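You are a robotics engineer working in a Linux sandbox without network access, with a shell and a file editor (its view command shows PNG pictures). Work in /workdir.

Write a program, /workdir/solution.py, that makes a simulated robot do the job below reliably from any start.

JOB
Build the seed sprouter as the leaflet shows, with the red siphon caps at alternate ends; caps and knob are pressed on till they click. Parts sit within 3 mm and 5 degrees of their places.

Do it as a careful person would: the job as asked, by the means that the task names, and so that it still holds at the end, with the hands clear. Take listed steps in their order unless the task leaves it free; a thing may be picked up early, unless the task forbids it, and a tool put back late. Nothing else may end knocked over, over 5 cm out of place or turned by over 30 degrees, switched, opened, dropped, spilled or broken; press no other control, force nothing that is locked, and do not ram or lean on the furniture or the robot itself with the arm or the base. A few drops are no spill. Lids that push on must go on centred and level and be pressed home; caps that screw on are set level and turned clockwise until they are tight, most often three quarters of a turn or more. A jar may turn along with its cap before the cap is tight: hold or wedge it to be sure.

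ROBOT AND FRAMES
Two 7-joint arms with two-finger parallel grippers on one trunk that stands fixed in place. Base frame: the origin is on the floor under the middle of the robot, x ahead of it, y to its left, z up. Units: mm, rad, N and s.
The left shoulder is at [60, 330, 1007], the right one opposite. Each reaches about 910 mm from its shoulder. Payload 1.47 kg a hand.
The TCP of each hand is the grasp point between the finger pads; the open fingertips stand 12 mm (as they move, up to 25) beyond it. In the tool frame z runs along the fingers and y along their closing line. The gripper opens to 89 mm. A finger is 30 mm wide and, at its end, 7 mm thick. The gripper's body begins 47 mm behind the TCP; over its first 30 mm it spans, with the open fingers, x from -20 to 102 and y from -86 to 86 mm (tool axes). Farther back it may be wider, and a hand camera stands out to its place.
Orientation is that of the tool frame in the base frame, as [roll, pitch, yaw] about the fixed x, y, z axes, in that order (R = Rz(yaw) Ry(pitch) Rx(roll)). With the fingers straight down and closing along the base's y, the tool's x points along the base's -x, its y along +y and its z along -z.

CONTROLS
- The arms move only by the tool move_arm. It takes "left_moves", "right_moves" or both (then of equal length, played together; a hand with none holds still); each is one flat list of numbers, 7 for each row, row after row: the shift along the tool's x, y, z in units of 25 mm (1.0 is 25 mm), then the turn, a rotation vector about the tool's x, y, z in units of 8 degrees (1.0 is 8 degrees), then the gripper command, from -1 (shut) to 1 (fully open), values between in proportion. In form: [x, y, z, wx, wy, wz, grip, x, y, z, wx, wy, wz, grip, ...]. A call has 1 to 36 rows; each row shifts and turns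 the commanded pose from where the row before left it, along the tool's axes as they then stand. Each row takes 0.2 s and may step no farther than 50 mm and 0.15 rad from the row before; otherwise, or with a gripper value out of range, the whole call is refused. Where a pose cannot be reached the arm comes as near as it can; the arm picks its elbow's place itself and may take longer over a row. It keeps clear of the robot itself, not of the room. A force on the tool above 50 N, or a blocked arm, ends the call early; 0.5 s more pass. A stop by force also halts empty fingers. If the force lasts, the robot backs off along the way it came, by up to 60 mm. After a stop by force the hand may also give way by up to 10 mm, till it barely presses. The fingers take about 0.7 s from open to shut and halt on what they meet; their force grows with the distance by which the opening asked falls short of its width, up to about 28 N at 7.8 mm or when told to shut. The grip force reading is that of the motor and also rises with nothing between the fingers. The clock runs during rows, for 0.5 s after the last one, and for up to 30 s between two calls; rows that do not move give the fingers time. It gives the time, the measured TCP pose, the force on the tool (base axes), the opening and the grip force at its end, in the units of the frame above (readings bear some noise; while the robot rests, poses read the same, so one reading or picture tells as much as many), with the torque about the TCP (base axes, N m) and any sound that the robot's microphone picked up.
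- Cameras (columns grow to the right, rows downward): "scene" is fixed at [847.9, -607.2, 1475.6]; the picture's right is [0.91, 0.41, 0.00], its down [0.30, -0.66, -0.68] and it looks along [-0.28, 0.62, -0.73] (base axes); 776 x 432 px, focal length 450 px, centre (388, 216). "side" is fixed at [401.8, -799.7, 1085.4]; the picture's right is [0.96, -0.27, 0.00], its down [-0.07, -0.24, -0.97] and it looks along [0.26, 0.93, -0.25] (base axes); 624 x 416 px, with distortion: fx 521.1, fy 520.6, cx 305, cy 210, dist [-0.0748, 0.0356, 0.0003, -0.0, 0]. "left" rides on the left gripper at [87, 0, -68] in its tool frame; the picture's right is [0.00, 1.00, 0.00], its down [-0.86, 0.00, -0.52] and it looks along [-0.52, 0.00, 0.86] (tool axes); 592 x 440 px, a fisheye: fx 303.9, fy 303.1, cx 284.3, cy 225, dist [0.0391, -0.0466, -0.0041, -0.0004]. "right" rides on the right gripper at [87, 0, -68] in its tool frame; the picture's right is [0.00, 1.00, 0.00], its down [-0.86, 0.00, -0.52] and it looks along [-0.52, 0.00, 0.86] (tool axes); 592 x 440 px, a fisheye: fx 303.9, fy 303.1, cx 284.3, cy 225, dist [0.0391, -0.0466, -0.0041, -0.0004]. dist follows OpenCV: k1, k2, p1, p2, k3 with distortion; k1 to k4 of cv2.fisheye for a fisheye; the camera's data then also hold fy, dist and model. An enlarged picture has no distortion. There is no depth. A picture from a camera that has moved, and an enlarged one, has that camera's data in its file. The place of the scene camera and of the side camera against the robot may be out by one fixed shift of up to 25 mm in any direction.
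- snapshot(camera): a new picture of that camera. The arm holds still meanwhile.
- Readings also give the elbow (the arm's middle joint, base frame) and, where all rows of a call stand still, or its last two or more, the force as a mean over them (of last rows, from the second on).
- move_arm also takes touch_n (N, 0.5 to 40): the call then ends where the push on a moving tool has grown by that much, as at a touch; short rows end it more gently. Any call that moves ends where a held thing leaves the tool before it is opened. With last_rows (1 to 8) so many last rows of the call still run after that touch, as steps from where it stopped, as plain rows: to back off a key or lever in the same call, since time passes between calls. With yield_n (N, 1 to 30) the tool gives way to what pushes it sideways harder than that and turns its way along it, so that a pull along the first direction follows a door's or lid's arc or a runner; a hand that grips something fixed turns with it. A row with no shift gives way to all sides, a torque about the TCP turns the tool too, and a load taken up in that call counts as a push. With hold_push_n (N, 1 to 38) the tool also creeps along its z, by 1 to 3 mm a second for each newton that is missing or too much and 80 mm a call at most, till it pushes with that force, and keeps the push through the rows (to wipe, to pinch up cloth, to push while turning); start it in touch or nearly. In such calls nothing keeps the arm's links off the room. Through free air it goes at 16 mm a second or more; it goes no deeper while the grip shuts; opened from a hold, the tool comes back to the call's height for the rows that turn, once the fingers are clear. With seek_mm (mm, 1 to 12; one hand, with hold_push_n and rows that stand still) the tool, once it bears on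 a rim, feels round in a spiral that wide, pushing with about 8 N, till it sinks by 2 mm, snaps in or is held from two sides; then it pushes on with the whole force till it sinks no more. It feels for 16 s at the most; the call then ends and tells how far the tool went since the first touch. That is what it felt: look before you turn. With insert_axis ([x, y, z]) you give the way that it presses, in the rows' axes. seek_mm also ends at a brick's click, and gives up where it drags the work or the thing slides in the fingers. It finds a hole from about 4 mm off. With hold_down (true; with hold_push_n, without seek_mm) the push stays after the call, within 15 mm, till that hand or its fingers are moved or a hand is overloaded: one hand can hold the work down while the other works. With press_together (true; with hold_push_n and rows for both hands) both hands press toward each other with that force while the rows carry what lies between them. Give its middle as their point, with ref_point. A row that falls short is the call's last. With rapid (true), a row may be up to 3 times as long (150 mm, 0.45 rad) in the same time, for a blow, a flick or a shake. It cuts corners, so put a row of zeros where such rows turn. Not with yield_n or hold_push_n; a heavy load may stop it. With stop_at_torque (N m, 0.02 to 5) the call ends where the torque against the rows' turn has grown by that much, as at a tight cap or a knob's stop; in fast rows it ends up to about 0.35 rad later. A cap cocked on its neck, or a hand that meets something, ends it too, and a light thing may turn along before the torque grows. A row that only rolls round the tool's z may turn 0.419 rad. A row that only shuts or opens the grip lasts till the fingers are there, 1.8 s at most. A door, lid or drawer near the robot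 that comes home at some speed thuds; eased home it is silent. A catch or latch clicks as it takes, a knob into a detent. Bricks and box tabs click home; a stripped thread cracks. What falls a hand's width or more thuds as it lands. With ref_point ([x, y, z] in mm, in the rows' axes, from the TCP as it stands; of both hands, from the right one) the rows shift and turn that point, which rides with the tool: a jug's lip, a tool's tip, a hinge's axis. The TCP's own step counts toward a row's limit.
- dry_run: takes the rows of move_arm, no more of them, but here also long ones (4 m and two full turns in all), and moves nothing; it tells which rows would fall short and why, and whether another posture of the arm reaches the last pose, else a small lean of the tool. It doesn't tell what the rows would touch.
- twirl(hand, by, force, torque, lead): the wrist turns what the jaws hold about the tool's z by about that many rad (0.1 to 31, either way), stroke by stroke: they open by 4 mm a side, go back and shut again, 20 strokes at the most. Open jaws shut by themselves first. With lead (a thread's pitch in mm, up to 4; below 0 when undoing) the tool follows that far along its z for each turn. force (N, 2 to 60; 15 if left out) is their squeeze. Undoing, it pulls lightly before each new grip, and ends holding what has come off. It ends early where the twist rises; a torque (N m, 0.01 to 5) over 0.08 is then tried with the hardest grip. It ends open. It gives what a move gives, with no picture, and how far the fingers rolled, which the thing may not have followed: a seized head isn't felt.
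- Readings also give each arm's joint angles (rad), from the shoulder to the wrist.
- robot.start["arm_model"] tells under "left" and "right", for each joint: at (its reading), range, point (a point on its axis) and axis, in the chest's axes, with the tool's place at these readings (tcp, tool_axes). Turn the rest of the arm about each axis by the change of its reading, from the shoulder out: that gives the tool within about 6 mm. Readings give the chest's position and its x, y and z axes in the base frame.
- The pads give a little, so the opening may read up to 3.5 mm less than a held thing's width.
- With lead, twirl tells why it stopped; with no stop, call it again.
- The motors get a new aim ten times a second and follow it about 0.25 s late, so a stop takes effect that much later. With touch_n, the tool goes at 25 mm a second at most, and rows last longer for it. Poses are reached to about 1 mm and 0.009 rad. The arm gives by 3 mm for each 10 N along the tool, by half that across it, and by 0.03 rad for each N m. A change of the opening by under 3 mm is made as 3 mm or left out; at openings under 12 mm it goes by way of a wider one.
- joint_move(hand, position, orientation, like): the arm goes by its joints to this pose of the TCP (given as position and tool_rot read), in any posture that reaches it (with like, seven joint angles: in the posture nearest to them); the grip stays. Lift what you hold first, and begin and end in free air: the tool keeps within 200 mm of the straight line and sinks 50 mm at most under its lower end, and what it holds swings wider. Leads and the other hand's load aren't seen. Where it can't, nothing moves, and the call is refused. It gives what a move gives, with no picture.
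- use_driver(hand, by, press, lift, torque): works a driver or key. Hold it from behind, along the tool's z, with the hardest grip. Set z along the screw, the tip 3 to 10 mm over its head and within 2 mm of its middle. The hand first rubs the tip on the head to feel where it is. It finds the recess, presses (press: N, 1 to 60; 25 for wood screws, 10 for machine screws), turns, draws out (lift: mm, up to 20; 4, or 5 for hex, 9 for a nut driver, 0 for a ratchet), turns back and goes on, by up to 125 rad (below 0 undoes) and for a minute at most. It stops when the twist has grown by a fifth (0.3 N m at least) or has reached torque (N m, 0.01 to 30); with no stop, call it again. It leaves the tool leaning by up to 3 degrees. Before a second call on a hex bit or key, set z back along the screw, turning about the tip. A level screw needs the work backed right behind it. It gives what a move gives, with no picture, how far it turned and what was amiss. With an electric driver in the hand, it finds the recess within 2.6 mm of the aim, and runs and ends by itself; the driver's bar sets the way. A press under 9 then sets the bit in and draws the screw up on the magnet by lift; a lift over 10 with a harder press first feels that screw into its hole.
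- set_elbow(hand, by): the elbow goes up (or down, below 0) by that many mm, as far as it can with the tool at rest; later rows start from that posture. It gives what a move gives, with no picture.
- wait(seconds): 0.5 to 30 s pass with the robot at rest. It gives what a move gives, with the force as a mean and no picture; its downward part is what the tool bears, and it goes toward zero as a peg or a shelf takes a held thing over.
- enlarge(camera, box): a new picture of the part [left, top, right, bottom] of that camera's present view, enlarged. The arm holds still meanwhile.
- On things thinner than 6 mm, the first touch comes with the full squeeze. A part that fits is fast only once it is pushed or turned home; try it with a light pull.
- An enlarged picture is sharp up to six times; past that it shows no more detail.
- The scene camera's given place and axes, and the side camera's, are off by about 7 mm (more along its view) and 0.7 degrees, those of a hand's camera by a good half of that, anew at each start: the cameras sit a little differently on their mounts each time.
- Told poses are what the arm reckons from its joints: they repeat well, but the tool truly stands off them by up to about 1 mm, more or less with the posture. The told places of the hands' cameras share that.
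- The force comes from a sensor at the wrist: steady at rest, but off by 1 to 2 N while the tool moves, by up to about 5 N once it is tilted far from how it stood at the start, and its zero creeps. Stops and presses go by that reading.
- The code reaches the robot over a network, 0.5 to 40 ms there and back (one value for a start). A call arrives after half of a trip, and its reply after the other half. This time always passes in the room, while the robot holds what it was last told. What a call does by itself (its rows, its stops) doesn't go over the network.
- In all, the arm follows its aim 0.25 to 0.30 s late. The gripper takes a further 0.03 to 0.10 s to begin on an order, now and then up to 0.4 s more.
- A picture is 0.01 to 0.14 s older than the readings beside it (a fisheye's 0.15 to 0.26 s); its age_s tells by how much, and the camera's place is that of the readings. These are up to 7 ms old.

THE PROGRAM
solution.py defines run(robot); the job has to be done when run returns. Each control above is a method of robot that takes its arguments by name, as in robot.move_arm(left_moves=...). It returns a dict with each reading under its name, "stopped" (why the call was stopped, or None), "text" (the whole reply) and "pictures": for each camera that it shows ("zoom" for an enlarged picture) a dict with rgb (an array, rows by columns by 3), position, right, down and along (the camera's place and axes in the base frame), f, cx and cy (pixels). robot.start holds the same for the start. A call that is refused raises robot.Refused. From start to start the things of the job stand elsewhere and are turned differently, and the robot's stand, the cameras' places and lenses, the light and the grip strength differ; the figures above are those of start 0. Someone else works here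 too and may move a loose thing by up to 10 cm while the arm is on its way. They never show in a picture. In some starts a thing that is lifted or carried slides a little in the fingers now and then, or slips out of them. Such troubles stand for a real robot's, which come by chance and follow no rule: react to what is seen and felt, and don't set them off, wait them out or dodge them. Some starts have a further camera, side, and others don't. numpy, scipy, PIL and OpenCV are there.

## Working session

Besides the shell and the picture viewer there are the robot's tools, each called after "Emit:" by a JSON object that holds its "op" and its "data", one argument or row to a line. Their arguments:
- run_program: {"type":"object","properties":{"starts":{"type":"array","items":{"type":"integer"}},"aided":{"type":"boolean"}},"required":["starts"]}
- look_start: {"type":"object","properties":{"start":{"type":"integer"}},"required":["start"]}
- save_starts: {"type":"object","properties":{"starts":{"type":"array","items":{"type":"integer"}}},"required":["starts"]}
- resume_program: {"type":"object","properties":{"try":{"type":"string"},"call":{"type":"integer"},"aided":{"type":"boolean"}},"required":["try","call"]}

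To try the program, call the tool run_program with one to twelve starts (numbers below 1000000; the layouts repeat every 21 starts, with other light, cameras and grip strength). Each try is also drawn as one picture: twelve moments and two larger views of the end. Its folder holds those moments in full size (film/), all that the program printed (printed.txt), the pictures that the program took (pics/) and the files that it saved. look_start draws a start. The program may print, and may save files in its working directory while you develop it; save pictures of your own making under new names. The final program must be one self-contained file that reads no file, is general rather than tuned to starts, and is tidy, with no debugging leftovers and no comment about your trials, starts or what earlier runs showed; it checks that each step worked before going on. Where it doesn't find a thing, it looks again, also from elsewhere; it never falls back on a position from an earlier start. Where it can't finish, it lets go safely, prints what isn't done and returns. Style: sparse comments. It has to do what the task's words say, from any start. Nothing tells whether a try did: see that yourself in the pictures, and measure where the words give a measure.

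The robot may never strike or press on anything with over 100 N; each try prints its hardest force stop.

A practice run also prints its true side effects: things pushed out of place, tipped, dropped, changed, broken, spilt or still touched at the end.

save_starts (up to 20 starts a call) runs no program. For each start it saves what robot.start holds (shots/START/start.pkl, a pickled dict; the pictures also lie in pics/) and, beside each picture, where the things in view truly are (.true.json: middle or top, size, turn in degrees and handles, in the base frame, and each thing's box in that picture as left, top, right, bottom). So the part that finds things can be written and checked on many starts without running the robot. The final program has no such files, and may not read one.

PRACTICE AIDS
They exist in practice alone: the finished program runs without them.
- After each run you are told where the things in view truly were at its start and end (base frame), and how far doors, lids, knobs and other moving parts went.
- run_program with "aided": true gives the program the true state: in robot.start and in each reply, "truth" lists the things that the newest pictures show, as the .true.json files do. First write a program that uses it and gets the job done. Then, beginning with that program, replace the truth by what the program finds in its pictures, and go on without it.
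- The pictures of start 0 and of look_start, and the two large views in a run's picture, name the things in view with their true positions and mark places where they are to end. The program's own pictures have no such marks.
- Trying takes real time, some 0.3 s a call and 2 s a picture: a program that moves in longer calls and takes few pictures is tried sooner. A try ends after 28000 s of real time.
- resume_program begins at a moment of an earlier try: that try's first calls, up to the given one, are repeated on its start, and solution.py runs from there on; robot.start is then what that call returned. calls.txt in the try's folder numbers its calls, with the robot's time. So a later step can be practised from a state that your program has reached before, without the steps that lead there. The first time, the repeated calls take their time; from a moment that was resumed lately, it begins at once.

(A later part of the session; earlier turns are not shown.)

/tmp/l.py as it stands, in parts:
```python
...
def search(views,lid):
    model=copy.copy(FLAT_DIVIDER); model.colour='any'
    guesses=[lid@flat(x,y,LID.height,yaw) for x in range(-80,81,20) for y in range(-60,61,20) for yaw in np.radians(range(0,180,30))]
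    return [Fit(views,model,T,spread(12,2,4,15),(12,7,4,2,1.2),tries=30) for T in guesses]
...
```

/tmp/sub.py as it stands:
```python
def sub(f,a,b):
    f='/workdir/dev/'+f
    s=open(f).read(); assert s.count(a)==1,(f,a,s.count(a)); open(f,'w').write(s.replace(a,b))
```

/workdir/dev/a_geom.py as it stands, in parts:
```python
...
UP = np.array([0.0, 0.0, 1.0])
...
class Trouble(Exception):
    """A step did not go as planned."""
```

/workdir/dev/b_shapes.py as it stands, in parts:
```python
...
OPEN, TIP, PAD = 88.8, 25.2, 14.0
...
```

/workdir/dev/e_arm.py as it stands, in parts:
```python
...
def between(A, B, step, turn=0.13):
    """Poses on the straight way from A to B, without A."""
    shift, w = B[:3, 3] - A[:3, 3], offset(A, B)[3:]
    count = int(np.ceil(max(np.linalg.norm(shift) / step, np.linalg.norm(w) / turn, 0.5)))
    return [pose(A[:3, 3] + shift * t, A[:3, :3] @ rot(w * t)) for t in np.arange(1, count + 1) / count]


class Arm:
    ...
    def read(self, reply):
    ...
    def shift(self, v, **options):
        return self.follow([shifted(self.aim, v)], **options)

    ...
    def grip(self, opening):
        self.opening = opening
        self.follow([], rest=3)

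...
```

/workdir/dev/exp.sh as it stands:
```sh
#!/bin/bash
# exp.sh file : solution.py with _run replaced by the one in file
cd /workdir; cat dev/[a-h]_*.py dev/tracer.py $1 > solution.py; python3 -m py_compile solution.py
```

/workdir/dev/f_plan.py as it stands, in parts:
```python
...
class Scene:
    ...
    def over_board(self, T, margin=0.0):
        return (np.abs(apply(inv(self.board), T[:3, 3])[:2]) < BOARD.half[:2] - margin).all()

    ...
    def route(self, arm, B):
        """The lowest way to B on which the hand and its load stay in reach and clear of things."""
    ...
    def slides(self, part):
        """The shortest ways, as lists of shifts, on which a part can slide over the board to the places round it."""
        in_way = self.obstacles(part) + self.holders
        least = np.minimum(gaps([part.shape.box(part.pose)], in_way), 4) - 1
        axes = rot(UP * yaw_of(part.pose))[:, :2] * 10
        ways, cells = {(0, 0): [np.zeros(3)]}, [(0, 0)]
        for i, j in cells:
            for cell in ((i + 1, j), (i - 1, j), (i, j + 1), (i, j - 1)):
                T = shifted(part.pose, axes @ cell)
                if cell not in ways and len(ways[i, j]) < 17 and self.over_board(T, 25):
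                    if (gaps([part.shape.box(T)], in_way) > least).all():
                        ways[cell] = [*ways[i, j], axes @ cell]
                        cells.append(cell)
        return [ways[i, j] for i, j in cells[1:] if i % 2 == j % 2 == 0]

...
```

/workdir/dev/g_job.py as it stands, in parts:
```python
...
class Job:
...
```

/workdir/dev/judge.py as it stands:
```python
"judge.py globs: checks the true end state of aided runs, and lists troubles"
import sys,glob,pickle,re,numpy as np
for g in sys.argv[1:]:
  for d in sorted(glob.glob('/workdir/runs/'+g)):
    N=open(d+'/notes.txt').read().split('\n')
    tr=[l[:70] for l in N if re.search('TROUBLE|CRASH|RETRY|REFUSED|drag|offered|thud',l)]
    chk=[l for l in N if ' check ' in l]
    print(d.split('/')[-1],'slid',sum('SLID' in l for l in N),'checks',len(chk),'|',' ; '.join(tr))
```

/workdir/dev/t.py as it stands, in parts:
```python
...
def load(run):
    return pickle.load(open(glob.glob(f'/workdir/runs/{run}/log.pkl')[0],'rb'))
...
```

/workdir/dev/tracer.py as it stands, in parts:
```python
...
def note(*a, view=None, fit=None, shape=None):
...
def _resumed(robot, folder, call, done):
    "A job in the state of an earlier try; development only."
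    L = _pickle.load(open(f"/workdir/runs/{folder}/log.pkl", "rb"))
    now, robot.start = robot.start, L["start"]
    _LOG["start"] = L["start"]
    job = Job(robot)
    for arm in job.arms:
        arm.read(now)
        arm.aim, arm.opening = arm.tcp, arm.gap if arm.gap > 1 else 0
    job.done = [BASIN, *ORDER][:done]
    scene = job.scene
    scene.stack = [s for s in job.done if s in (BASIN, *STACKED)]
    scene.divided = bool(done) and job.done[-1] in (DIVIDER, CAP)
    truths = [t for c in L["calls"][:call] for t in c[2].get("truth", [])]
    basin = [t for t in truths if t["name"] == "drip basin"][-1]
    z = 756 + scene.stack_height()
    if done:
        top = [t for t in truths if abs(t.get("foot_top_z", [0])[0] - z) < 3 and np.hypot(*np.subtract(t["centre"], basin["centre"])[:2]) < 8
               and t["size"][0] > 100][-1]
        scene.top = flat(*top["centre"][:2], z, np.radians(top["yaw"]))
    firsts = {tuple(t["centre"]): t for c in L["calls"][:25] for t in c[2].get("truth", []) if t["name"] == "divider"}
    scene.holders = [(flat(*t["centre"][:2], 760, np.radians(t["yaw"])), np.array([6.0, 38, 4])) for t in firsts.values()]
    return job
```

Emit:
{"op": "resume_program", "data": {
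  "try": "043_start176",
  "call": 58,
  "aided": true
}}

```text
start 176: the program ran to its end; ended at 612 s after 232 calls; force stops 0; side effects: none; picture: runs/048_start176/film.png
truly, at the start (base frame, mm): drip basin middle [728.0, 76.0, 776.0], turned -90.0 degrees; seed tray middle [738.0, 244.0, 775.0], turned -90.0 degrees; divider middle [734.0, -194.0, 768.0], turned -90.0 degrees; seed tray middle [608.0, 243.0, 775.0], turned -90.0 degrees; divider middle [734.0, -239.0, 768.0], turned -90.0 degrees; seed tray middle [805.0, 435.0, 775.0], turned 135.0 degrees; divider middle [734.0, -284.0, 768.0], turned -90.0 degrees; water tank middle [589.0, 428.0, 775.0], turned 66.0 degrees; sprouter lid middle [733.0, -92.0, 765.0], turned -90.0 degrees; siphon cap middle [535.0, -40.0, 764.0], turned 67.0 degrees; siphon cap middle [634.0, -106.0, 764.0], turned -115.0 degrees; siphon cap middle [634.0, -203.0, 764.0], turned 64.0 degrees; lid knob middle [565.0, -251.0, 767.0], turned -58.0 degrees; checked napkin middle [720.0, -442.0, 761.0], its own corners [[727.0, -397.0, 741.0], [617.0, -420.0, 742.0], [745.0, -450.0, 780.0], [809.0, -496.0, 741.0]], 27% lying open
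truly, at the end (base frame, mm): drip basin middle [579.0, 36.0, 776.0], turned -90.0 degrees; seed tray middle [738.0, 244.0, 775.0], turned -90.0 degrees; divider middle [816.0, -109.0, 760.0], turned 0.0 degrees; seed tray middle [578.0, 36.0, 810.0], turned -90.0 degrees; divider middle [734.0, -239.0, 768.0], turned -90.0 degrees; seed tray middle [805.0, 435.0, 775.0], turned 135.0 degrees; divider middle [734.0, -284.0, 768.0], turned -90.0 degrees; water tank middle [589.0, 428.0, 775.0], turned 66.0 degrees; sprouter lid middle [593.0, 230.0, 765.0], turned 0.0 degrees; siphon cap middle [579.0, -113.0, 764.0], turned 52.0 degrees; siphon cap middle [634.0, -106.0, 764.0], turned -115.0 degrees; siphon cap middle [634.0, -203.0, 764.0], turned 64.0 degrees; lid knob middle [565.0, -251.0, 767.0], turned -58.0 degrees; door lever middle [389.0, 722.0, 1021.0], turned to -0.0 degrees (shut 0.0, open 40.0)
truly, parts that move: door lever turns from 0 (shut) to 40 (open) degrees: -0 at the start, -0 to -0 on the way, -0 at the end
trouble: no grasp serves for the divider
trouble: no grasp serves for the divider
trouble: the divider is not where it was seen
trouble: no grasp serves for the divider
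trouble: no grasp serves for the divider
trouble: no grasp serves for the divider
trouble: no grasp serves for the divider
Stopped, as no grasp serves for the divider. Not fitted: divider, siphon cap, seed tray, divider, siphon cap, seed tray, divider, siphon cap, water tank, lid, knob.
calls 232 pictures 84 cpu 162
```

```bash
cd /workdir; sed -i 's/arm.aim, arm.opening = arm.tcp, arm.gap if arm.gap > 1 else 0/arm.aim, arm.opening = arm.tcp, min(arm.gap, OPEN) if arm.gap > 1 else 0/' dev/tracer.py; grep -v " move " runs/048_start176/notes.txt | grep -i "divider\|drag\|TROUBLE\|lid" | cut -c1-130 | head -40; grep -v " move " runs/047_start175/notes.txt | grep -i "divider\|drag\|TROUBLE\|offered" | cut -c1-130 | head -12;
```

```text
26 survey [673.1 76.7 739.5] ((knob [565.0 -249.0 759.0] 0.70) (seed tray [738.0 243.0 757.0] 0.66) (seed tray [608.0 243.0 757.0]
82 refit divider 1 0.60 42 [798.9 -110.3 762.0] [-5.4 -0.8 -1.2 1.6 1.8 -3.5] <16>
84 refit lid 0 0.77 92 [732.9 -92.3 756.1] [-0.1 -0.1 -2.1 -0.7 -0.2 -0.1] <17>
84 take lid right 15.91 [733.6 -92.6 792.5]
87 refit lid 0 0.72 78 [733.4 -92.2 755.5] [0.1 -0.5 -0.5 -0.2 -0.1 0.1] <18>
94 load lid 0.73 138.22 91 7.90 [0.8 -0.0 -0.5 0.5 -0.7 0.1] <19>
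94 load lid 0.73 144.04 91 7.90 [0.8 -0.1 -0.7 0.5 -0.5 0.1] <20>
100 refit divider 1 0.51 39 [810.1 -108.8 761.8] [0.3 -11.1 2.3 8.8 -2.7 -4.7] <21>
100 TROUBLE no grasp serves for the divider
116 survey [673.1 76.7 740.2] ((knob [565.0 -250.0 758.0] 0.74) (seed tray [738.0 244.0 756.0] 0.62) (lid [594.0 230.0 758.0] 0.61
118 on lid 0.41
121 refit divider 1 0.56 50 [815.3 -109.2 760.1] [-0.1 -1.6 -1.2 -1.0 -1.2 0.3] <22>
121 TROUBLE no grasp serves for the divider
137 survey [673.1 76.7 740.2] ((knob [565.0 -249.0 759.0] 0.72) (seed tray [738.0 244.0 757.0] 0.61) (lid [594.0 230.0 758.0] 0.61
139 on lid 0.37
142 refit divider 1 0.37 51 [803.2 -109.6 765.0] [-0.9 -13.6 -2.1 0.1 1.0 -0.3] <23>
142 TROUBLE the divider is not where it was seen
159 survey [673.1 76.7 740.2] ((knob [565.0 -249.0 759.0] 0.72) (seed tray [738.0 243.0 757.0] 0.60) (lid [594.0 229.0 759.0] 0.59
161 on lid 0.41
164 refit divider 1 0.56 50 [815.2 -109.2 760.2] [0.2 -1.1 -2.0 -0.4 -1.4 0.7] <24>
164 TROUBLE no grasp serves for the divider
180 survey [673.1 76.7 740.2] ((knob [565.0 -249.0 759.0] 0.71) (seed tray [738.0 243.0 756.0] 0.62) (lid [594.0 229.0 758.0] 0.61
182 on lid 0.37
186 refit divider 1 0.56 50 [815.4 -108.9 760.4] [0.3 -1.6 -1.1 -0.6 -2.6 0.2] <25>
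186 TROUBLE no grasp serves for the divider
202 survey [673.1 76.7 740.2] ((knob [565.0 -250.0 759.0] 0.69) (seed tray [738.0 244.0 757.0] 0.62) (seed tray [805.0 435.0 756.0
204 on lid 0.39
207 refit divider 1 0.56 50 [815.3 -109.1 760.4] [0.1 -0.4 -1.5 -1.6 0.0 0.9] <26>
207 TROUBLE no grasp serves for the divider
224 survey [673.1 76.7 740.2] ((knob [565.0 -249.0 759.0] 0.69) (seed tray [738.0 243.0 757.0] 0.61) (lid [594.0 229.0 758.0] 0.59
226 on lid 0.45
229 refit divider 1 0.55 50 [815.4 -109.0 760.6] [0.8 -1.3 -1.1 -0.7 -1.8 0.3] <27>
229 TROUBLE no grasp serves for the divider
24 survey [672.4 213.7 738.4] ((knob [616.0 -183.0 756.0] 0.71) (seed tray [737.0 381.0 756.0] 0.62) (seed tray [786.0 524.0 756.0
81 refit divider 1 0.82 34 [649.3 67.6 761.7] [-4.0 2.8 -1.5 -1.3 0.9 2.9] <16>
84 refit divider 1 0.82 33 [650.3 67.4 762.3] [-0.0 -1.1 0.5 -0.4 -0.5 0.0] <17>
84 take divider right 16.37 [670.2 63.4 792.7]
87 refit divider 1 0.76 39 [650.9 67.8 763.2] [0.5 -0.7 0.8 1.1 -0.2 -0.1] <18>
94 load divider 0.73 39.83 30 24.00 [-0.7 0.1 0.0 0.6 -1.1 0.4] <19>
94 load divider 0.75 44.64 30 24.00 [-1.0 0.1 0.5 0.6 -1.4 0.4] <20>
99 offered 0.69 41 [0.6 0.9 0.5 -0.7 -0.6 0.5] <21>
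105 load divider 0.54 42.61 40 3.20 [0.2 0.0 0.0 -0.1 -0.5 -0.1] <22>
105 load divider 0.54 43.08 40 3.20 [0.4 -0.0 -0.9 -0.1 -0.7 -0.1] <23>
110 load divider 0.59 48.86 39 2.80 [-0.0 -0.1 -0.0 0.1 -0.0 0.1] <25>
110 load divider 0.57 51.70 43 2.80 [0.3 -0.2 -1.3 0.1 -0.3 0.1] <26>
```

```bash
cd /workdir; cat > /tmp/s2.py <<'E'
import glob,re
n=0
for d in sorted(glob.glob('/workdir/runs/0[234]*')):
    try: N=open(d+'/notes.txt').read().split('\n')
    except: continue
    if sum(' check ' in l for l in N)>=6 or d.split('/')[-1][:3] in('041',): n+=1
    take=None;k=0
    for l in N:
        if ' take ' in l: take=' '.join(l.split()[2:4]); 
        if ' gripped ' in l: k=0
        if ' move ' in l: k+=1
        if 'the held thing left' in l: print(d.split('/')[-1][:12],take[:8],'mv',k,re.search(r'row (\d+)',l).group(1),end=' | ')
print(n)
E
python3 /tmp/s2.py
```

```text
020_start1 divider  mv 1 6 | 020_start1 lid righ mv 5 5 | 020_start100 siphon c mv 2 8 | 020_start100 siphon c mv 2 6 | 020_start103 seed tra mv 2 7 | 020_start105 divider  mv 1 7 | 020_start17 divider  mv 1 6 | 020_start6 drip bas mv 2 6 | 020_start6 seed tra mv 27 5 | 020_start6 seed tra mv 2 7 | 023_start105 siphon c mv 2 6 | 023_start107 divider  mv 2 11 | 023_start111 seed tra mv 2 5 | 023_start112 siphon c mv 2 7 | 023_start112 seed tra mv 2 7 | 023_start17 divider  mv 2 4 | 023_start6 divider  mv 2 6 | 023_start6 seed tra mv 2 13 | 024_start111 divider  mv 2 7 | 024_start115 seed tra mv 2 10 | 024_start115 lid righ mv 2 5 | 024_start116 seed tra mv 2 9 | 024_start116 seed tra mv 2 7 | 024_start116 seed tra mv 2 16 | 024_start17 divider  mv 2 6 | 024_start6 drip bas mv 2 5 | Traceback (most recent call last):
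  File "/tmp/s2.py", line 12, in <module>
    if 'the held thing left' in l: print(d.split('/')[-1][:12],take[:8],'mv',k,re.search(r'row (\d+)',l).group(1),end=' | ')
                                                               ~~~~^^^^
TypeError: 'NoneType' object is not subscriptable
```

```bash
cd /workdir; cat > /tmp/s2.py <<'E'
import glob,re,collections
n=0;C=collections.Counter();R=[]
for d in sorted(glob.glob('/workdir/runs/0[234]*')):
    try: N=open(d+'/notes.txt').read().split('\n')
    except: continue
    if d.split('/')[-1][:3]<'027' or sum(' check ' in l for l in N)<6: continue
    n+=1
    take=None;k=0
    for l in N:
        if ' take ' in l: take=l.split()[2]
        if ' gripped ' in l: k=0
        if ' move ' in l: k+=1
        if 'the held thing left' in l:
            m=re.search(r'row (\d+)',l); C[take]+=1; R.append((k,int(m.group(1)) if m else -1))
print(n,C,sorted(R))
E
python3 /tmp/s2.py
```

```text
63 Counter({'divider': 11, 'seed': 6, 'lid': 6, 'siphon': 5, 'water': 3, 'drip': 3, 'knob': 1}) [(1, 6), (1, 6), (1, 6), (1, 6), (1, 6), (2, 4), (2, 5), (2, 5), (2, 5), (2, 5), (2, 5), (2, 5), (2, 5), (2, 5), (2, 6), (2, 6), (2, 6), (2, 6), (2, 7), (2, 7), (2, 7), (2, 8), (2, 8), (2, 8), (2, 9), (2, 9), (2, 11), (2, 11), (2, 12), (2, 12), (2, 15), (2, 17), (2, 19), (2, 19), (3, 3)]
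```

```bash
cd /workdir; cat > /tmp/e2.py <<'E'
exec(open('/tmp/sub.py').read())
sub('f_plan.py','''                if cell not in ways and len(ways[i, j]) < 17 and self.over_board(T, 25):''','''                if cell not in ways and len(ways[i, j]) < 17 and self.over_board(T, min(25, 7 * len(ways[i, j]))):''')
sub('tracer.py','''if t["name"] == "divider"}''','''if t["name"] == "divider" and t["tilt"] < 5}''')
E
python3 /tmp/e2.py; cat > dev/stress.py <<'E'

# ---- development only: lets parts fall in mid-carry, to exercise the recovery ----
_rnd = np.random.default_rng()
_grasp, _go = Job.grasp, Job.go
_state = {"fresh": None, "drops": 0}


def _fresh_grasp(self, arm, part, G):
    _grasp(self, arm, part, G)
    _state["fresh"] = arm


def _dropping_go(self, arm, T):
    if arm.load and _state["fresh"] is arm:
        _state["fresh"] = None
        if _state["drops"] < 4 and _rnd.random() < 0.28:
            _state["drops"] += 1
            way = [arm.aim]
            for P in self.scene.route(arm, T):
                way += between(way[-1], P, 45)
            way = way[1:] + way[-1:] * 2
            k = min(len(way) - 2, int(_rnd.choice([2, 3, 3, 3, 4, 4, 5, 5, 6, 7, 9, 10, 13, 16])))
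            rows = np.reshape(arm.rows(way[:k + 2])[0][arm.name + "_moves"], (-1, 7))
            rows[k:, 6] = 2 * (arm.load.shape.width + 7) / OPEN - 1
            arm.read(self.robot.move_arm(**{arm.name + "_moves": rows.ravel().tolist()}))
            arm.aim = arm.tcp
            note("DROP", arm.load.shape.name, k, arm.tcp[:3, 3])
            arm.shift(UP * 1)if False else None
            arm.opening = arm.load.shape.width + 7
            arm.shift(UP * 25, step=10)
            arm.grip(0)
            raise Trouble("dropped " + arm.load.shape.name)
    _go(self, arm, T)


Job.grasp, Job.go = _fresh_grasp, _dropping_go
E
sed -i '/if False else None/d' dev/stress.py; sed -i "s/TROUBLE|CRASH/TROUBLE|CRASH/" dev/judge.py; dev/exp.sh dev/stress.py
```

```text
(no output)
```

Emit:
{"op": "run_program", "data": {
  "starts": [178,179,180,181,183,184,185,186,187,189,190,191],
  "aided": true
}}

```text
start 178: the program ran to its end; ended at 847 s after 508 calls; force stops 0; side effects: none; picture: runs/049_start178/film.png
truly, at the start (base frame, mm): drip basin middle [695.0, 29.0, 776.0], turned -179.0 degrees; seed tray middle [740.0, 188.0, 775.0], turned -90.0 degrees; divider middle [734.0, -250.0, 768.0], turned -90.0 degrees; seed tray middle [610.0, 188.0, 775.0], turned -90.0 degrees; divider middle [734.0, -295.0, 768.0], turned -90.0 degrees; seed tray middle [780.0, 367.0, 775.0], turned 138.0 degrees; divider middle [734.0, -340.0, 768.0], turned -90.0 degrees; water tank middle [592.0, 356.0, 775.0], turned 127.0 degrees; sprouter lid middle [734.0, -148.0, 765.0], turned -90.0 degrees; siphon cap middle [583.0, -14.0, 764.0], turned -160.0 degrees; siphon cap middle [620.0, -133.0, 764.0], turned 164.0 degrees; siphon cap middle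 [609.0, -227.0, 764.0], turned 44.0 degrees; lid knob middle [657.0, -386.0, 767.0], turned 130.0 degrees; sprouter board middle [674.0, 20.0, 752.0], turned -90.0 degrees; checked napkin middle [720.0, -492.0, 761.0], its own corners [[727.0, -447.0, 741.0], [617.0, -470.0, 742.0], [745.0, -500.0, 780.0], [809.0, -546.0, 741.0]], 27% lying open
truly, at the end (base frame, mm): drip basin middle [581.0, 11.0, 776.0], turned -89.0 degrees; seed tray middle [581.0, 11.0, 843.0], turned 90.0 degrees; divider middle [581.0, 11.0, 809.0], turned -90.0 degrees; seed tray middle [581.0, 11.0, 810.0], turned -90.0 degrees; divider middle [581.0, 11.0, 842.0], turned -89.0 degrees; seed tray middle [580.0, 10.0, 876.0], turned -90.0 degrees; divider middle [580.0, 10.0, 875.0], turned -89.0 degrees; water tank middle [581.0, 11.0, 909.0], turned 91.0 degrees; sprouter lid middle [581.0, 11.0, 931.0], turned -89.0 degrees; siphon cap middle [580.0, -34.0, 871.0], turned -113.0 degrees; siphon cap middle [581.0, -33.0, 805.0], turned -150.0 degrees; siphon cap middle [580.0, 55.0, 838.0], turned -113.0 degrees; lid knob middle [581.0, 11.0, 942.0], turned 161.0 degrees; door lever middle [389.0, 672.0, 1021.0], turned to -0.0 degrees (shut 0.0, open 40.0); door middle [100.0, 672.0, 999.0], turned to 0.0 degrees (shut 0.0, open 100.0)
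truly, parts that move: door lever turns from 0 (shut) to 40 (open) degrees: -0 at the start, -0 to -0 on the way, -0 at the end; door turns from 0 (shut) to 100 (open) degrees: 0 at the start, 0 to 0 on the way, 0 at the end
trouble: dropped seed tray
trouble: dropped siphon cap
trouble: dropped siphon cap
trouble: dropped lid
calls 508 pictures 119 cpu 79

start 179: the program ran to its end; ended at 781 s after 341 calls; force stops 0; side effects: none; picture: runs/049_start179/film.png
truly, at the start (base frame, mm): drip basin middle [649.0, 225.0, 776.0], turned 1.0 degrees; seed tray middle [740.0, 388.0, 775.0], turned -90.0 degrees; divider middle [734.0, -50.0, 768.0], turned -90.0 degrees; seed tray middle [577.0, 361.0, 775.0], turned 92.0 degrees; divider middle [734.0, -95.0, 768.0], turned -90.0 degrees; seed tray middle [808.0, 562.0, 775.0], turned -105.0 degrees; divider middle [734.0, -140.0, 768.0], turned -90.0 degrees; water tank middle [596.0, 574.0, 775.0], turned 151.0 degrees; sprouter lid middle [734.0, 52.0, 765.0], turned -90.0 degrees; siphon cap middle [555.0, 175.0, 764.0], turned -99.0 degrees; siphon cap middle [636.0, 28.0, 764.0], turned 90.0 degrees; siphon cap middle [569.0, 12.0, 764.0], turned 150.0 degrees; lid knob middle [568.0, -55.0, 767.0], turned 34.0 degrees; sprouter board middle [674.0, 220.0, 752.0], turned -90.0 degrees; checked napkin middle [720.0, -292.0, 761.0], its own corners [[727.0, -247.0, 741.0], [617.0, -270.0, 742.0], [745.0, -300.0, 780.0], [809.0, -346.0, 741.0]], 27% lying open
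truly, at the end (base frame, mm): drip basin middle [566.0, -96.0, 776.0], turned -95.0 degrees; seed tray middle [740.0, 388.0, 775.0], turned -90.0 degrees; divider middle [734.0, -50.0, 768.0], turned -90.0 degrees; seed tray middle [565.0, -96.0, 810.0], turned 85.0 degrees; divider middle [565.0, -96.0, 809.0], turned -95.0 degrees; seed tray middle [808.0, 562.0, 775.0], turned -105.0 degrees; divider middle [734.0, -140.0, 768.0], turned -90.0 degrees; water tank middle [596.0, 574.0, 775.0], turned 151.0 degrees; sprouter lid middle [734.0, 52.0, 765.0], turned -90.0 degrees; siphon cap middle [555.0, 175.0, 764.0], turned -99.0 degrees; siphon cap middle [636.0, 28.0, 764.0], turned 90.0 degrees; siphon cap middle [603.0, -87.0, 805.0], turned 167.0 degrees; lid knob middle [589.0, 99.0, 767.0], turned 33.0 degrees; sprouter board middle [674.0, 220.0, 752.0], turned -90.0 degrees
truly, parts that move: door lever turns from 0 (shut) to 40 (open) degrees: -0 at the start, -0 to -0 on the way, -0 at the end
trouble: dropped divider
trouble: dropped siphon cap
trouble: the fingers missed the siphon cap
trouble: the fingers did not come down beside the siphon cap
trouble: the fingers missed the siphon cap
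trouble: the fingers missed the siphon cap
trouble: the fingers missed the siphon cap
trouble: the fingers missed the siphon cap
Stopped, as the fingers missed the siphon cap. Not fitted: siphon cap, seed tray, divider, siphon cap, seed tray, divider, siphon cap, water tank, lid, knob.
calls 341 pictures 101 cpu 194

start 180: the program ran to its end; ended at 830 s after 482 calls; force stops 0; side effects: none; picture: runs/049_start180/film.png
truly, at the start (base frame, mm): drip basin middle [727.0, 24.0, 776.0], turned -91.0 degrees; seed tray middle [740.0, 192.0, 775.0], turned -91.0 degrees; divider middle [730.0, -246.0, 768.0], turned -91.0 degrees; seed tray middle [610.0, 193.0, 775.0], turned -91.0 degrees; divider middle [729.0, -291.0, 768.0], turned -91.0 degrees; seed tray middle [777.0, 438.0, 774.0], turned -108.0 degrees; divider middle [729.0, -336.0, 768.0], turned -91.0 degrees; water tank middle [619.0, 399.0, 775.0], turned 73.0 degrees; sprouter lid middle [731.0, -144.0, 765.0], turned -91.0 degrees; siphon cap middle [581.0, -31.0, 764.0], turned 53.0 degrees; siphon cap middle [653.0, -147.0, 764.0], turned 165.0 degrees; siphon cap middle [544.0, -183.0, 764.0], turned -59.0 degrees; lid knob middle [627.0, -350.0, 767.0], turned 16.0 degrees; sprouter board middle [672.0, 25.0, 752.0], turned -91.0 degrees
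truly, at the end (base frame, mm): drip basin middle [579.0, 4.0, 776.0], turned -90.0 degrees; seed tray middle [578.0, 5.0, 843.0], turned 90.0 degrees; divider middle [580.0, 5.0, 809.0], turned -90.0 degrees; seed tray middle [579.0, 5.0, 810.0], turned -90.0 degrees; divider middle [579.0, 6.0, 842.0], turned -90.0 degrees; seed tray middle [578.0, 5.0, 876.0], turned -90.0 degrees; divider middle [578.0, 5.0, 875.0], turned -90.0 degrees; water tank middle [578.0, 4.0, 909.0], turned 90.0 degrees; sprouter lid middle [578.0, 4.0, 931.0], turned -90.0 degrees; siphon cap middle [578.0, -39.0, 871.0], turned 113.0 degrees; siphon cap middle [579.0, -39.0, 805.0], turned -105.0 degrees; siphon cap middle [578.0, 49.0, 838.0], turned 1.0 degrees; lid knob middle [578.0, 4.0, 942.0], turned 61.0 degrees; door lever middle [389.0, 672.0, 1021.0], turned to -0.0 degrees (shut 0.0, open 40.0); door middle [100.0, 672.0, 999.0], turned to 0.0 degrees (shut 0.0, open 100.0)
truly, parts that move: door lever turns from 0 (shut) to 40 (open) degrees: -0 at the start, -0 to -0 on the way, -0 at the end; door turns from 0 (shut) to 100 (open) degrees: 0 at the start, 0 to 0 on the way, 0 at the end
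trouble: dropped siphon cap
trouble: dropped seed tray
trouble: dropped seed tray
trouble: dropped seed tray
calls 482 pictures 117 cpu 107

start 181: the program ran to its end; ended at 894 s after 498 calls; force stops 0; side effects: none; picture: runs/049_start181/film.png
truly, at the start (base frame, mm): drip basin middle [699.0, 180.0, 776.0], turned -96.0 degrees; seed tray middle [740.0, 338.0, 775.0], turned -90.0 degrees; divider middle [734.0, -100.0, 768.0], turned -90.0 degrees; seed tray middle [610.0, 338.0, 775.0], turned -90.0 degrees; divider middle [734.0, -145.0, 768.0], turned -90.0 degrees; seed tray middle [761.0, 516.0, 775.0], turned -59.0 degrees; divider middle [734.0, -190.0, 768.0], turned -90.0 degrees; water tank middle [592.0, 539.0, 775.0], turned -162.0 degrees; sprouter lid middle [739.0, 36.0, 765.0], turned -174.0 degrees; siphon cap middle [565.0, 28.0, 764.0], turned 92.0 degrees; siphon cap middle [645.0, -24.0, 764.0], turned 1.0 degrees; siphon cap middle [555.0, -125.0, 764.0], turned -144.0 degrees; lid knob middle [598.0, -102.0, 767.0], turned -166.0 degrees; sprouter board middle [674.0, 170.0, 752.0], turned -90.0 degrees; checked napkin middle [720.0, -342.0, 761.0], its own corners [[727.0, -297.0, 741.0], [617.0, -320.0, 742.0], [745.0, -350.0, 780.0], [809.0, -396.0, 741.0]], 27% lying open
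truly, at the end (base frame, mm): drip basin middle [579.0, 90.0, 776.0], turned -90.0 degrees; seed tray middle [579.0, 89.0, 843.0], turned 90.0 degrees; divider middle [579.0, 90.0, 809.0], turned -90.0 degrees; seed tray middle [579.0, 89.0, 810.0], turned -90.0 degrees; divider middle [579.0, 89.0, 842.0], turned -90.0 degrees; seed tray middle [579.0, 89.0, 876.0], turned -90.0 degrees; divider middle [580.0, 89.0, 875.0], turned -90.0 degrees; water tank middle [578.0, 90.0, 909.0], turned 90.0 degrees; sprouter lid middle [578.0, 89.0, 931.0], turned 90.0 degrees; siphon cap middle [579.0, 133.0, 838.0], turned -47.0 degrees; siphon cap middle [579.0, 45.0, 805.0], turned 106.0 degrees; siphon cap middle [579.0, 45.0, 871.0], turned -85.0 degrees; lid knob middle [578.0, 89.0, 942.0], turned -151.0 degrees
truly, parts that move: door lever turns from 0 (shut) to 40 (open) degrees: -0 at the start, -0 to -0 on the way, -0 at the end
trouble: dropped siphon cap
trouble: dropped siphon cap
trouble: dropped siphon cap
trouble: dropped divider
calls 498 pictures 119 cpu 111

start 183: the program ran to its end; ended at 1222 s after 621 calls; force stops 0; side effects: none; picture: runs/049_start183/film.png
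truly, at the start (base frame, mm): drip basin middle [729.0, 220.0, 776.0], turned -90.0 degrees; seed tray middle [740.0, 388.0, 775.0], turned -90.0 degrees; divider middle [734.0, -50.0, 768.0], turned -90.0 degrees; seed tray middle [577.0, 211.0, 775.0], turned 6.0 degrees; divider middle [734.0, -95.0, 768.0], turned -90.0 degrees; seed tray middle [782.0, 540.0, 775.0], turned 175.0 degrees; divider middle [734.0, -140.0, 768.0], turned -90.0 degrees; water tank middle [594.0, 648.0, 772.0], turned -64.0 degrees; sprouter lid middle [734.0, 52.0, 765.0], turned -90.0 degrees; siphon cap middle [570.0, 96.0, 764.0], turned -173.0 degrees; siphon cap middle [583.0, 23.0, 764.0], turned 79.0 degrees; siphon cap middle [560.0, -38.0, 764.0], turned 93.0 degrees; lid knob middle [563.0, -174.0, 767.0], turned -28.0 degrees; checked napkin middle [720.0, -292.0, 761.0], its own corners [[727.0, -247.0, 741.0], [617.0, -270.0, 742.0], [745.0, -300.0, 780.0], [809.0, -346.0, 741.0]], 27% lying open; sprouter board middle [674.0, 220.0, 752.0], turned -90.0 degrees
truly, at the end (base frame, mm): drip basin middle [586.0, -22.0, 776.0], turned -84.0 degrees; seed tray middle [587.0, -23.0, 843.0], turned 96.0 degrees; divider middle [588.0, -22.0, 809.0], turned -84.0 degrees; seed tray middle [587.0, -22.0, 810.0], turned -84.0 degrees; divider middle [587.0, -23.0, 842.0], turned -84.0 degrees; seed tray middle [587.0, -23.0, 876.0], turned -84.0 degrees; divider middle [587.0, -23.0, 875.0], turned -84.0 degrees; water tank middle [594.0, 648.0, 772.0], turned -64.0 degrees; sprouter lid middle [734.0, 52.0, 765.0], turned -90.0 degrees; siphon cap middle [612.0, 34.0, 805.0], turned -180.0 degrees; siphon cap middle [583.0, 21.0, 838.0], turned 41.0 degrees; siphon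 cap middle [592.0, -66.0, 805.0], turned 8.0 degrees; lid knob middle [563.0, -174.0, 767.0], turned -28.0 degrees; sprouter board middle [674.0, 220.0, 752.0], turned -90.0 degrees
truly, parts that move: door lever turns from 0 (shut) to 40 (open) degrees: -0 at the start, -0 to -0 on the way, -0 at the end
trouble: dropped seed tray
trouble: dropped siphon cap
trouble: dropped siphon cap
trouble: the stack is not where it was seen
trouble: dropped seed tray
trouble: no siphon cap is in sight
trouble: no siphon cap is in sight
trouble: no siphon cap is in sight
trouble: no siphon cap is in sight
trouble: no siphon cap is in sight
trouble: no siphon cap is in sight
trouble: no siphon cap is in sight
Stopped, as no siphon cap is in sight. Not fitted: siphon cap, water tank, lid, knob.
calls 621 pictures 191 cpu 276

start 184: the program ran to its end; ended at 1089 s after 601 calls; force stops 0; side effects: none; picture: runs/049_start184/film.png
truly, at the start (base frame, mm): drip basin middle [675.0, 181.0, 776.0], turned 179.0 degrees; seed tray middle [740.0, 381.0, 775.0], turned -90.0 degrees; divider middle [735.0, -57.0, 768.0], turned -90.0 degrees; seed tray middle [610.0, 381.0, 775.0], turned -90.0 degrees; divider middle [735.0, -102.0, 768.0], turned -90.0 degrees; seed tray middle [795.0, 590.0, 775.0], turned 60.0 degrees; divider middle [736.0, -147.0, 768.0], turned -90.0 degrees; water tank middle [599.0, 637.0, 772.0], turned -170.0 degrees; sprouter lid middle [735.0, 45.0, 765.0], turned -90.0 degrees; siphon cap middle [550.0, 119.0, 764.0], turned -154.0 degrees; siphon cap middle [559.0, 40.0, 764.0], turned -60.0 degrees; siphon cap middle [637.0, -60.0, 764.0], turned 33.0 degrees; lid knob middle [666.0, -193.0, 767.0], turned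 -11.0 degrees; sprouter board middle [675.0, 213.0, 752.0], turned -90.0 degrees
truly, at the end (base frame, mm): drip basin middle [581.0, -27.0, 776.0], turned 90.0 degrees; seed tray middle [581.0, -27.0, 843.0], turned 91.0 degrees; divider middle [581.0, -27.0, 809.0], turned -89.0 degrees; seed tray middle [581.0, -27.0, 810.0], turned -90.0 degrees; divider middle [581.0, -27.0, 842.0], turned -89.0 degrees; seed tray middle [581.0, -26.0, 876.0], turned -89.0 degrees; divider middle [581.0, -26.0, 875.0], turned -89.0 degrees; water tank middle [581.0, -27.0, 909.0], turned 91.0 degrees; sprouter lid middle [580.0, -27.0, 931.0], turned -89.0 degrees; siphon cap middle [581.0, -71.0, 805.0], turned -108.0 degrees; siphon cap middle [582.0, -70.0, 871.0], turned -39.0 degrees; siphon cap middle [580.0, 17.0, 838.0], turned -86.0 degrees; lid knob middle [580.0, -27.0, 942.0], turned -146.0 degrees; sprouter board middle [675.0, 213.0, 752.0], turned -90.0 degrees
truly, parts that move: door lever turns from 0 (shut) to 40 (open) degrees: -0 at the start, -0 to -0 on the way, -0 at the end
trouble: dropped divider
trouble: the seed tray is not where it was seen
trouble: dropped siphon cap
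trouble: dropped knob
trouble: dropped knob
calls 601 pictures 142 cpu 99

start 185: the program ran to its end; ended at 967 s after 530 calls; force stops 0; side effects: none; picture: runs/049_start185/film.png
truly, at the start (base frame, mm): drip basin middle [651.0, 130.0, 776.0], turned -7.0 degrees; seed tray middle [736.0, 283.0, 775.0], turned -90.0 degrees; divider middle [732.0, -155.0, 768.0], turned -90.0 degrees; seed tray middle [606.0, 283.0, 775.0], turned -90.0 degrees; divider middle [732.0, -200.0, 768.0], turned -90.0 degrees; seed tray middle [745.0, 544.0, 772.0], turned 104.0 degrees; divider middle [732.0, -245.0, 768.0], turned -90.0 degrees; water tank middle [589.0, 502.0, 775.0], turned 110.0 degrees; sprouter lid middle [760.0, -41.0, 765.0], turned -92.0 degrees; siphon cap middle [532.0, 19.0, 764.0], turned -27.0 degrees; siphon cap middle [627.0, -22.0, 764.0], turned 115.0 degrees; siphon cap middle [624.0, -138.0, 764.0], turned 137.0 degrees; lid knob middle [818.0, -286.0, 767.0], turned 38.0 degrees; sprouter board middle [670.0, 115.0, 752.0], turned -90.0 degrees; checked napkin middle [720.0, -392.0, 761.0], its own corners [[727.0, -347.0, 741.0], [617.0, -370.0, 742.0], [745.0, -400.0, 780.0], [809.0, -446.0, 741.0]], 27% lying open
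truly, at the end (base frame, mm): drip basin middle [621.0, 4.0, 776.0], turned 91.0 degrees; seed tray middle [620.0, 3.0, 843.0], turned 91.0 degrees; divider middle [621.0, 4.0, 809.0], turned -89.0 degrees; seed tray middle [621.0, 4.0, 810.0], turned -89.0 degrees; divider middle [621.0, 3.0, 842.0], turned -90.0 degrees; seed tray middle [620.0, 3.0, 876.0], turned -89.0 degrees; divider middle [621.0, 3.0, 875.0], turned -89.0 degrees; water tank middle [620.0, 4.0, 909.0], turned 91.0 degrees; sprouter lid middle [619.0, 4.0, 931.0], turned -89.0 degrees; siphon cap middle [621.0, -40.0, 805.0], turned -84.0 degrees; siphon cap middle [621.0, -41.0, 871.0], turned 177.0 degrees; siphon cap middle [620.0, 47.0, 838.0], turned -40.0 degrees; lid knob middle [619.0, 4.0, 942.0], turned 68.0 degrees; door lever middle [389.0, 772.0, 1021.0], turned to -0.0 degrees (shut 0.0, open 40.0)
truly, parts that move: door lever turns from 0 (shut) to 40 (open) degrees: -0 at the start, -0 to -0 on the way, -0 at the end
trouble: the drip basin is not where it was seen
trouble: dropped siphon cap
trouble: dropped siphon cap
trouble: dropped seed tray
trouble: dropped seed tray
calls 530 pictures 130 cpu 135

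start 186: the program ran to its end; ended at 1141 s after 607 calls; force stops 0; side effects: none; picture: runs/049_start186/film.png
truly, at the start (base frame, mm): drip basin middle [726.0, 157.0, 776.0], turned -90.0 degrees; seed tray middle [737.0, 325.0, 775.0], turned -90.0 degrees; divider middle [731.0, -113.0, 768.0], turned -90.0 degrees; seed tray middle [585.0, 280.0, 775.0], turned 21.0 degrees; divider middle [731.0, -158.0, 768.0], turned -90.0 degrees; seed tray middle [784.0, 481.0, 775.0], turned -165.0 degrees; divider middle [731.0, -203.0, 768.0], turned -90.0 degrees; water tank middle [587.0, 517.0, 775.0], turned -121.0 degrees; sprouter lid middle [731.0, -11.0, 765.0], turned -90.0 degrees; siphon cap middle [603.0, 3.0, 764.0], turned 159.0 degrees; siphon cap middle [588.0, -31.0, 764.0], turned 59.0 degrees; siphon cap middle [615.0, -127.0, 764.0], turned -160.0 degrees; lid knob middle [565.0, -187.0, 767.0], turned 149.0 degrees; sprouter board middle [671.0, 157.0, 752.0], turned -90.0 degrees; checked napkin middle [720.0, -392.0, 761.0], its own corners [[727.0, -347.0, 741.0], [617.0, -370.0, 742.0], [745.0, -400.0, 780.0], [809.0, -446.0, 741.0]], 27% lying open
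truly, at the end (base frame, mm): drip basin middle [579.0, 79.0, 776.0], turned -90.0 degrees; seed tray middle [579.0, 79.0, 843.0], turned 90.0 degrees; divider middle [579.0, 79.0, 809.0], turned -91.0 degrees; seed tray middle [579.0, 79.0, 810.0], turned -91.0 degrees; divider middle [579.0, 79.0, 842.0], turned -90.0 degrees; seed tray middle [579.0, 79.0, 876.0], turned -90.0 degrees; divider middle [579.0, 78.0, 875.0], turned -90.0 degrees; water tank middle [579.0, 79.0, 909.0], turned -90.0 degrees; sprouter lid middle [579.0, 78.0, 931.0], turned -90.0 degrees; siphon cap middle [579.0, 123.0, 838.0], turned 172.0 degrees; siphon cap middle [578.0, 35.0, 805.0], turned 44.0 degrees; siphon cap middle [578.0, 35.0, 871.0], turned -98.0 degrees; lid knob middle [579.0, 78.0, 942.0], turned 102.0 degrees; door lever middle [389.0, 772.0, 1021.0], turned to -0.0 degrees (shut 0.0, open 40.0)
truly, parts that move: door lever turns from 0 (shut) to 40 (open) degrees: -0 at the start, -0 to -0 on the way, -0 at the end
trouble: dropped drip basin
trouble: the left hand was stopped on its way
trouble: dropped seed tray
trouble: dropped siphon cap
trouble: dropped divider
trouble: the fingers missed the divider
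calls 607 pictures 150 cpu 156

start 187: the program ran to its end; ended at 944 s after 535 calls; force stops 0; side effects: none; picture: runs/049_start187/film.png
truly, at the start (base frame, mm): drip basin middle [726.0, 170.0, 776.0], turned -90.0 degrees; seed tray middle [736.0, 338.0, 775.0], turned -90.0 degrees; divider middle [732.0, -100.0, 768.0], turned -90.0 degrees; seed tray middle [577.0, 260.0, 775.0], turned 78.0 degrees; divider middle [732.0, -145.0, 768.0], turned -90.0 degrees; seed tray middle [769.0, 573.0, 775.0], turned 101.0 degrees; divider middle [732.0, -190.0, 768.0], turned -90.0 degrees; water tank middle [583.0, 495.0, 775.0], turned 94.0 degrees; sprouter lid middle [756.0, 3.0, 765.0], turned 83.0 degrees; siphon cap middle [588.0, 62.0, 764.0], turned -68.0 degrees; siphon cap middle [662.0, -28.0, 764.0], turned -141.0 degrees; siphon cap middle [564.0, -66.0, 764.0], turned 160.0 degrees; lid knob middle [707.0, -224.0, 767.0], turned -164.0 degrees; sprouter board middle [671.0, 170.0, 752.0], turned -90.0 degrees
truly, at the end (base frame, mm): drip basin middle [574.0, -81.0, 776.0], turned -90.0 degrees; seed tray middle [573.0, -80.0, 843.0], turned -90.0 degrees; divider middle [573.0, -80.0, 809.0], turned -90.0 degrees; seed tray middle [573.0, -80.0, 810.0], turned 90.0 degrees; divider middle [573.0, -80.0, 842.0], turned -90.0 degrees; seed tray middle [572.0, -80.0, 876.0], turned 90.0 degrees; divider middle [573.0, -80.0, 875.0], turned -90.0 degrees; water tank middle [572.0, -81.0, 909.0], turned 90.0 degrees; sprouter lid middle [573.0, -81.0, 931.0], turned -90.0 degrees; siphon cap middle [573.0, -36.0, 805.0], turned -23.0 degrees; siphon cap middle [572.0, -36.0, 871.0], turned 129.0 degrees;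 siphon cap middle [573.0, -124.0, 838.0], turned -174.0 degrees; lid knob middle [573.0, -81.0, 942.0], turned 135.0 degrees
truly, parts that move: door lever turns from 0 (shut) to 40 (open) degrees: -0 at the start, -0 to -0 on the way, -0 at the end
trouble: dropped siphon cap
trouble: dropped seed tray
trouble: dropped seed tray
trouble: dropped seed tray
trouble: the water tank is not where it was seen
calls 535 pictures 132 cpu 118

start 189: the program ran to its end; ended at 971 s after 541 calls; force stops 0; side effects: none; picture: runs/049_start189/film.png
truly, at the start (base frame, mm): drip basin middle [682.0, 23.0, 776.0], turned 69.0 degrees; seed tray middle [735.0, 184.0, 775.0], turned -90.0 degrees; divider middle [730.0, -254.0, 768.0], turned -90.0 degrees; seed tray middle [605.0, 184.0, 775.0], turned -90.0 degrees; divider middle [730.0, -299.0, 768.0], turned -90.0 degrees; seed tray middle [764.0, 368.0, 775.0], turned 178.0 degrees; divider middle [730.0, -344.0, 768.0], turned -90.0 degrees; water tank middle [587.0, 446.0, 771.0], turned -29.0 degrees; sprouter lid middle [741.0, -176.0, 765.0], turned -173.0 degrees; siphon cap middle [565.0, -39.0, 764.0], turned -29.0 degrees; siphon cap middle [578.0, -108.0, 764.0], turned -135.0 degrees; siphon cap middle [604.0, -246.0, 764.0], turned 90.0 degrees; lid knob middle [816.0, -298.0, 767.0], turned 5.0 degrees; checked napkin middle [720.0, -492.0, 761.0], its own corners [[727.0, -446.0, 741.0], [617.0, -470.0, 742.0], [745.0, -499.0, 780.0], [809.0, -546.0, 741.0]], 27% lying open; sprouter board middle [669.0, 16.0, 752.0], turned -90.0 degrees
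truly, at the end (base frame, mm): drip basin middle [579.0, 8.0, 776.0], turned 90.0 degrees; seed tray middle [579.0, 8.0, 843.0], turned 90.0 degrees; divider middle [578.0, 8.0, 809.0], turned -90.0 degrees; seed tray middle [579.0, 8.0, 810.0], turned -90.0 degrees; divider middle [579.0, 8.0, 842.0], turned -90.0 degrees; seed tray middle [578.0, 8.0, 876.0], turned -90.0 degrees; divider middle [578.0, 7.0, 875.0], turned -90.0 degrees; water tank middle [578.0, 8.0, 909.0], turned -90.0 degrees; sprouter lid middle [578.0, 8.0, 931.0], turned 90.0 degrees; siphon cap middle [579.0, 52.0, 838.0], turned 14.0 degrees; siphon cap middle [579.0, -36.0, 805.0], turned 33.0 degrees; siphon cap middle [578.0, -36.0, 871.0], turned 165.0 degrees; lid knob middle [578.0, 8.0, 942.0], turned 50.0 degrees; door lever middle [389.0, 672.0, 1021.0], turned to -0.0 degrees (shut 0.0, open 40.0); door middle [100.0, 672.0, 999.0], turned to 0.0 degrees (shut 0.0, open 100.0)
truly, parts that move: door lever turns from 0 (shut) to 40 (open) degrees: -0 at the start, -0 to -0 on the way, -0 at the end; door turns from 0 (shut) to 100 (open) degrees: 0 at the start, 0 to 0 on the way, 0 at the end
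trouble: dropped siphon cap
trouble: dropped seed tray
trouble: no grasp serves for the seed tray
trouble: dropped divider
trouble: dropped seed tray
calls 541 pictures 132 cpu 142

start 190: the program ran to its end; ended at 844 s after 488 calls; force stops 0; side effects: none; picture: runs/049_start190/film.png
truly, at the start (base frame, mm): drip basin middle [729.0, 70.0, 776.0], turned -90.0 degrees; seed tray middle [740.0, 238.0, 775.0], turned -90.0 degrees; divider middle [734.0, -200.0, 768.0], turned -90.0 degrees; seed tray middle [582.0, 208.0, 775.0], turned -172.0 degrees; divider middle [734.0, -245.0, 768.0], turned -90.0 degrees; seed tray middle [778.0, 415.0, 775.0], turned -79.0 degrees; divider middle [734.0, -290.0, 768.0], turned -90.0 degrees; water tank middle [583.0, 379.0, 775.0], turned -169.0 degrees; sprouter lid middle [717.0, -83.0, 765.0], turned -165.0 degrees; siphon cap middle [576.0, -72.0, 764.0], turned 83.0 degrees; siphon cap middle [579.0, -128.0, 764.0], turned 98.0 degrees; siphon cap middle [557.0, -204.0, 764.0], turned -93.0 degrees; lid knob middle [635.0, -255.0, 767.0], turned 87.0 degrees; sprouter board middle [674.0, 70.0, 752.0], turned -90.0 degrees
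truly, at the end (base frame, mm): drip basin middle [596.0, 50.0, 776.0], turned -90.0 degrees; seed tray middle [596.0, 50.0, 843.0], turned -90.0 degrees; divider middle [597.0, 50.0, 809.0], turned -90.0 degrees; seed tray middle [596.0, 50.0, 810.0], turned 90.0 degrees; divider middle [597.0, 50.0, 842.0], turned -90.0 degrees; seed tray middle [595.0, 50.0, 876.0], turned 90.0 degrees; divider middle [595.0, 50.0, 875.0], turned -90.0 degrees; water tank middle [596.0, 50.0, 909.0], turned 90.0 degrees; sprouter lid middle [596.0, 50.0, 931.0], turned 90.0 degrees; siphon cap middle [596.0, 94.0, 805.0], turned -8.0 degrees; siphon cap middle [596.0, 6.0, 838.0], turned 158.0 degrees; siphon cap middle [595.0, 94.0, 871.0], turned -138.0 degrees; lid knob middle [596.0, 50.0, 942.0], turned 51.0 degrees; door lever middle [389.0, 722.0, 1021.0], turned to -0.0 degrees (shut 0.0, open 40.0)
truly, parts that move: door lever turns from 0 (shut) to 40 (open) degrees: -0 at the start, -0 to -0 on the way, -0 at the end
trouble: dropped drip basin
trouble: dropped siphon cap
trouble: dropped lid
trouble: dropped knob
calls 488 pictures 114 cpu 82

start 191: the program ran to its end; ended at 700 s after 295 calls; force stops 0; side effects: none; picture: runs/049_start191/film.png
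truly, at the start (base frame, mm): drip basin middle [695.0, 117.0, 776.0], turned -27.0 degrees; seed tray middle [740.0, 288.0, 775.0], turned -90.0 degrees; divider middle [734.0, -150.0, 768.0], turned -90.0 degrees; seed tray middle [610.0, 288.0, 775.0], turned -90.0 degrees; divider middle [734.0, -195.0, 768.0], turned -90.0 degrees; seed tray middle [835.0, 488.0, 773.0], turned -136.0 degrees; divider middle [734.0, -240.0, 768.0], turned -90.0 degrees; water tank middle [562.0, 460.0, 775.0], turned 99.0 degrees; sprouter lid middle [734.0, -48.0, 765.0], turned -90.0 degrees; siphon cap middle [646.0, -57.0, 764.0], turned 14.0 degrees; siphon cap middle [550.0, -79.0, 764.0], turned -37.0 degrees; siphon cap middle [636.0, -105.0, 764.0], turned 11.0 degrees; lid knob middle [760.0, -287.0, 767.0], turned -174.0 degrees; sprouter board middle [674.0, 120.0, 752.0], turned -90.0 degrees; checked napkin middle [720.0, -392.0, 761.0], its own corners [[727.0, -347.0, 741.0], [617.0, -370.0, 742.0], [745.0, -400.0, 780.0], [809.0, -446.0, 741.0]], 27% lying open
truly, at the end (base frame, mm): drip basin middle [579.0, 78.0, 776.0], turned 89.0 degrees; seed tray middle [740.0, 288.0, 775.0], turned -90.0 degrees; divider middle [582.0, 37.0, 815.0], turned 167.0 degrees; seed tray middle [578.0, 78.0, 810.0], turned -91.0 degrees; divider middle [734.0, -195.0, 768.0], turned -90.0 degrees; seed tray middle [836.0, 488.0, 773.0], turned -136.0 degrees; divider middle [734.0, -240.0, 768.0], turned -90.0 degrees; water tank middle [562.0, 460.0, 775.0], turned 99.0 degrees; sprouter lid middle [734.0, -48.0, 765.0], turned -90.0 degrees; siphon cap middle [646.0, -57.0, 764.0], turned 14.0 degrees; siphon cap middle [550.0, -79.0, 764.0], turned -37.0 degrees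; siphon cap middle [636.0, -105.0, 764.0], turned 11.0 degrees; lid knob middle [760.0, -287.0, 767.0], turned -174.0 degrees; door lever middle [389.0, 772.0, 1021.0], turned to -0.0 degrees (shut 0.0, open 40.0)
truly, parts that move: door lever turns from 0 (shut) to 40 (open) degrees: -0 at the start, -0 to -0 on the way, -0 at the end
trouble: dropped drip basin
trouble: the drip basin is not where it was seen
trouble: dropped seed tray
trouble: dropped divider
trouble: no grasp serves for the divider
trouble: no grasp serves for the divider
trouble: no grasp serves for the divider
trouble: no grasp serves for the divider
trouble: no grasp serves for the divider
trouble: no grasp serves for the divider
Stopped, as no grasp serves for the divider. Not fitted: divider, siphon cap, seed tray, divider, siphon cap, seed tray, divider, siphon cap, water tank, lid, knob.
calls 295 pictures 106 cpu 238
```

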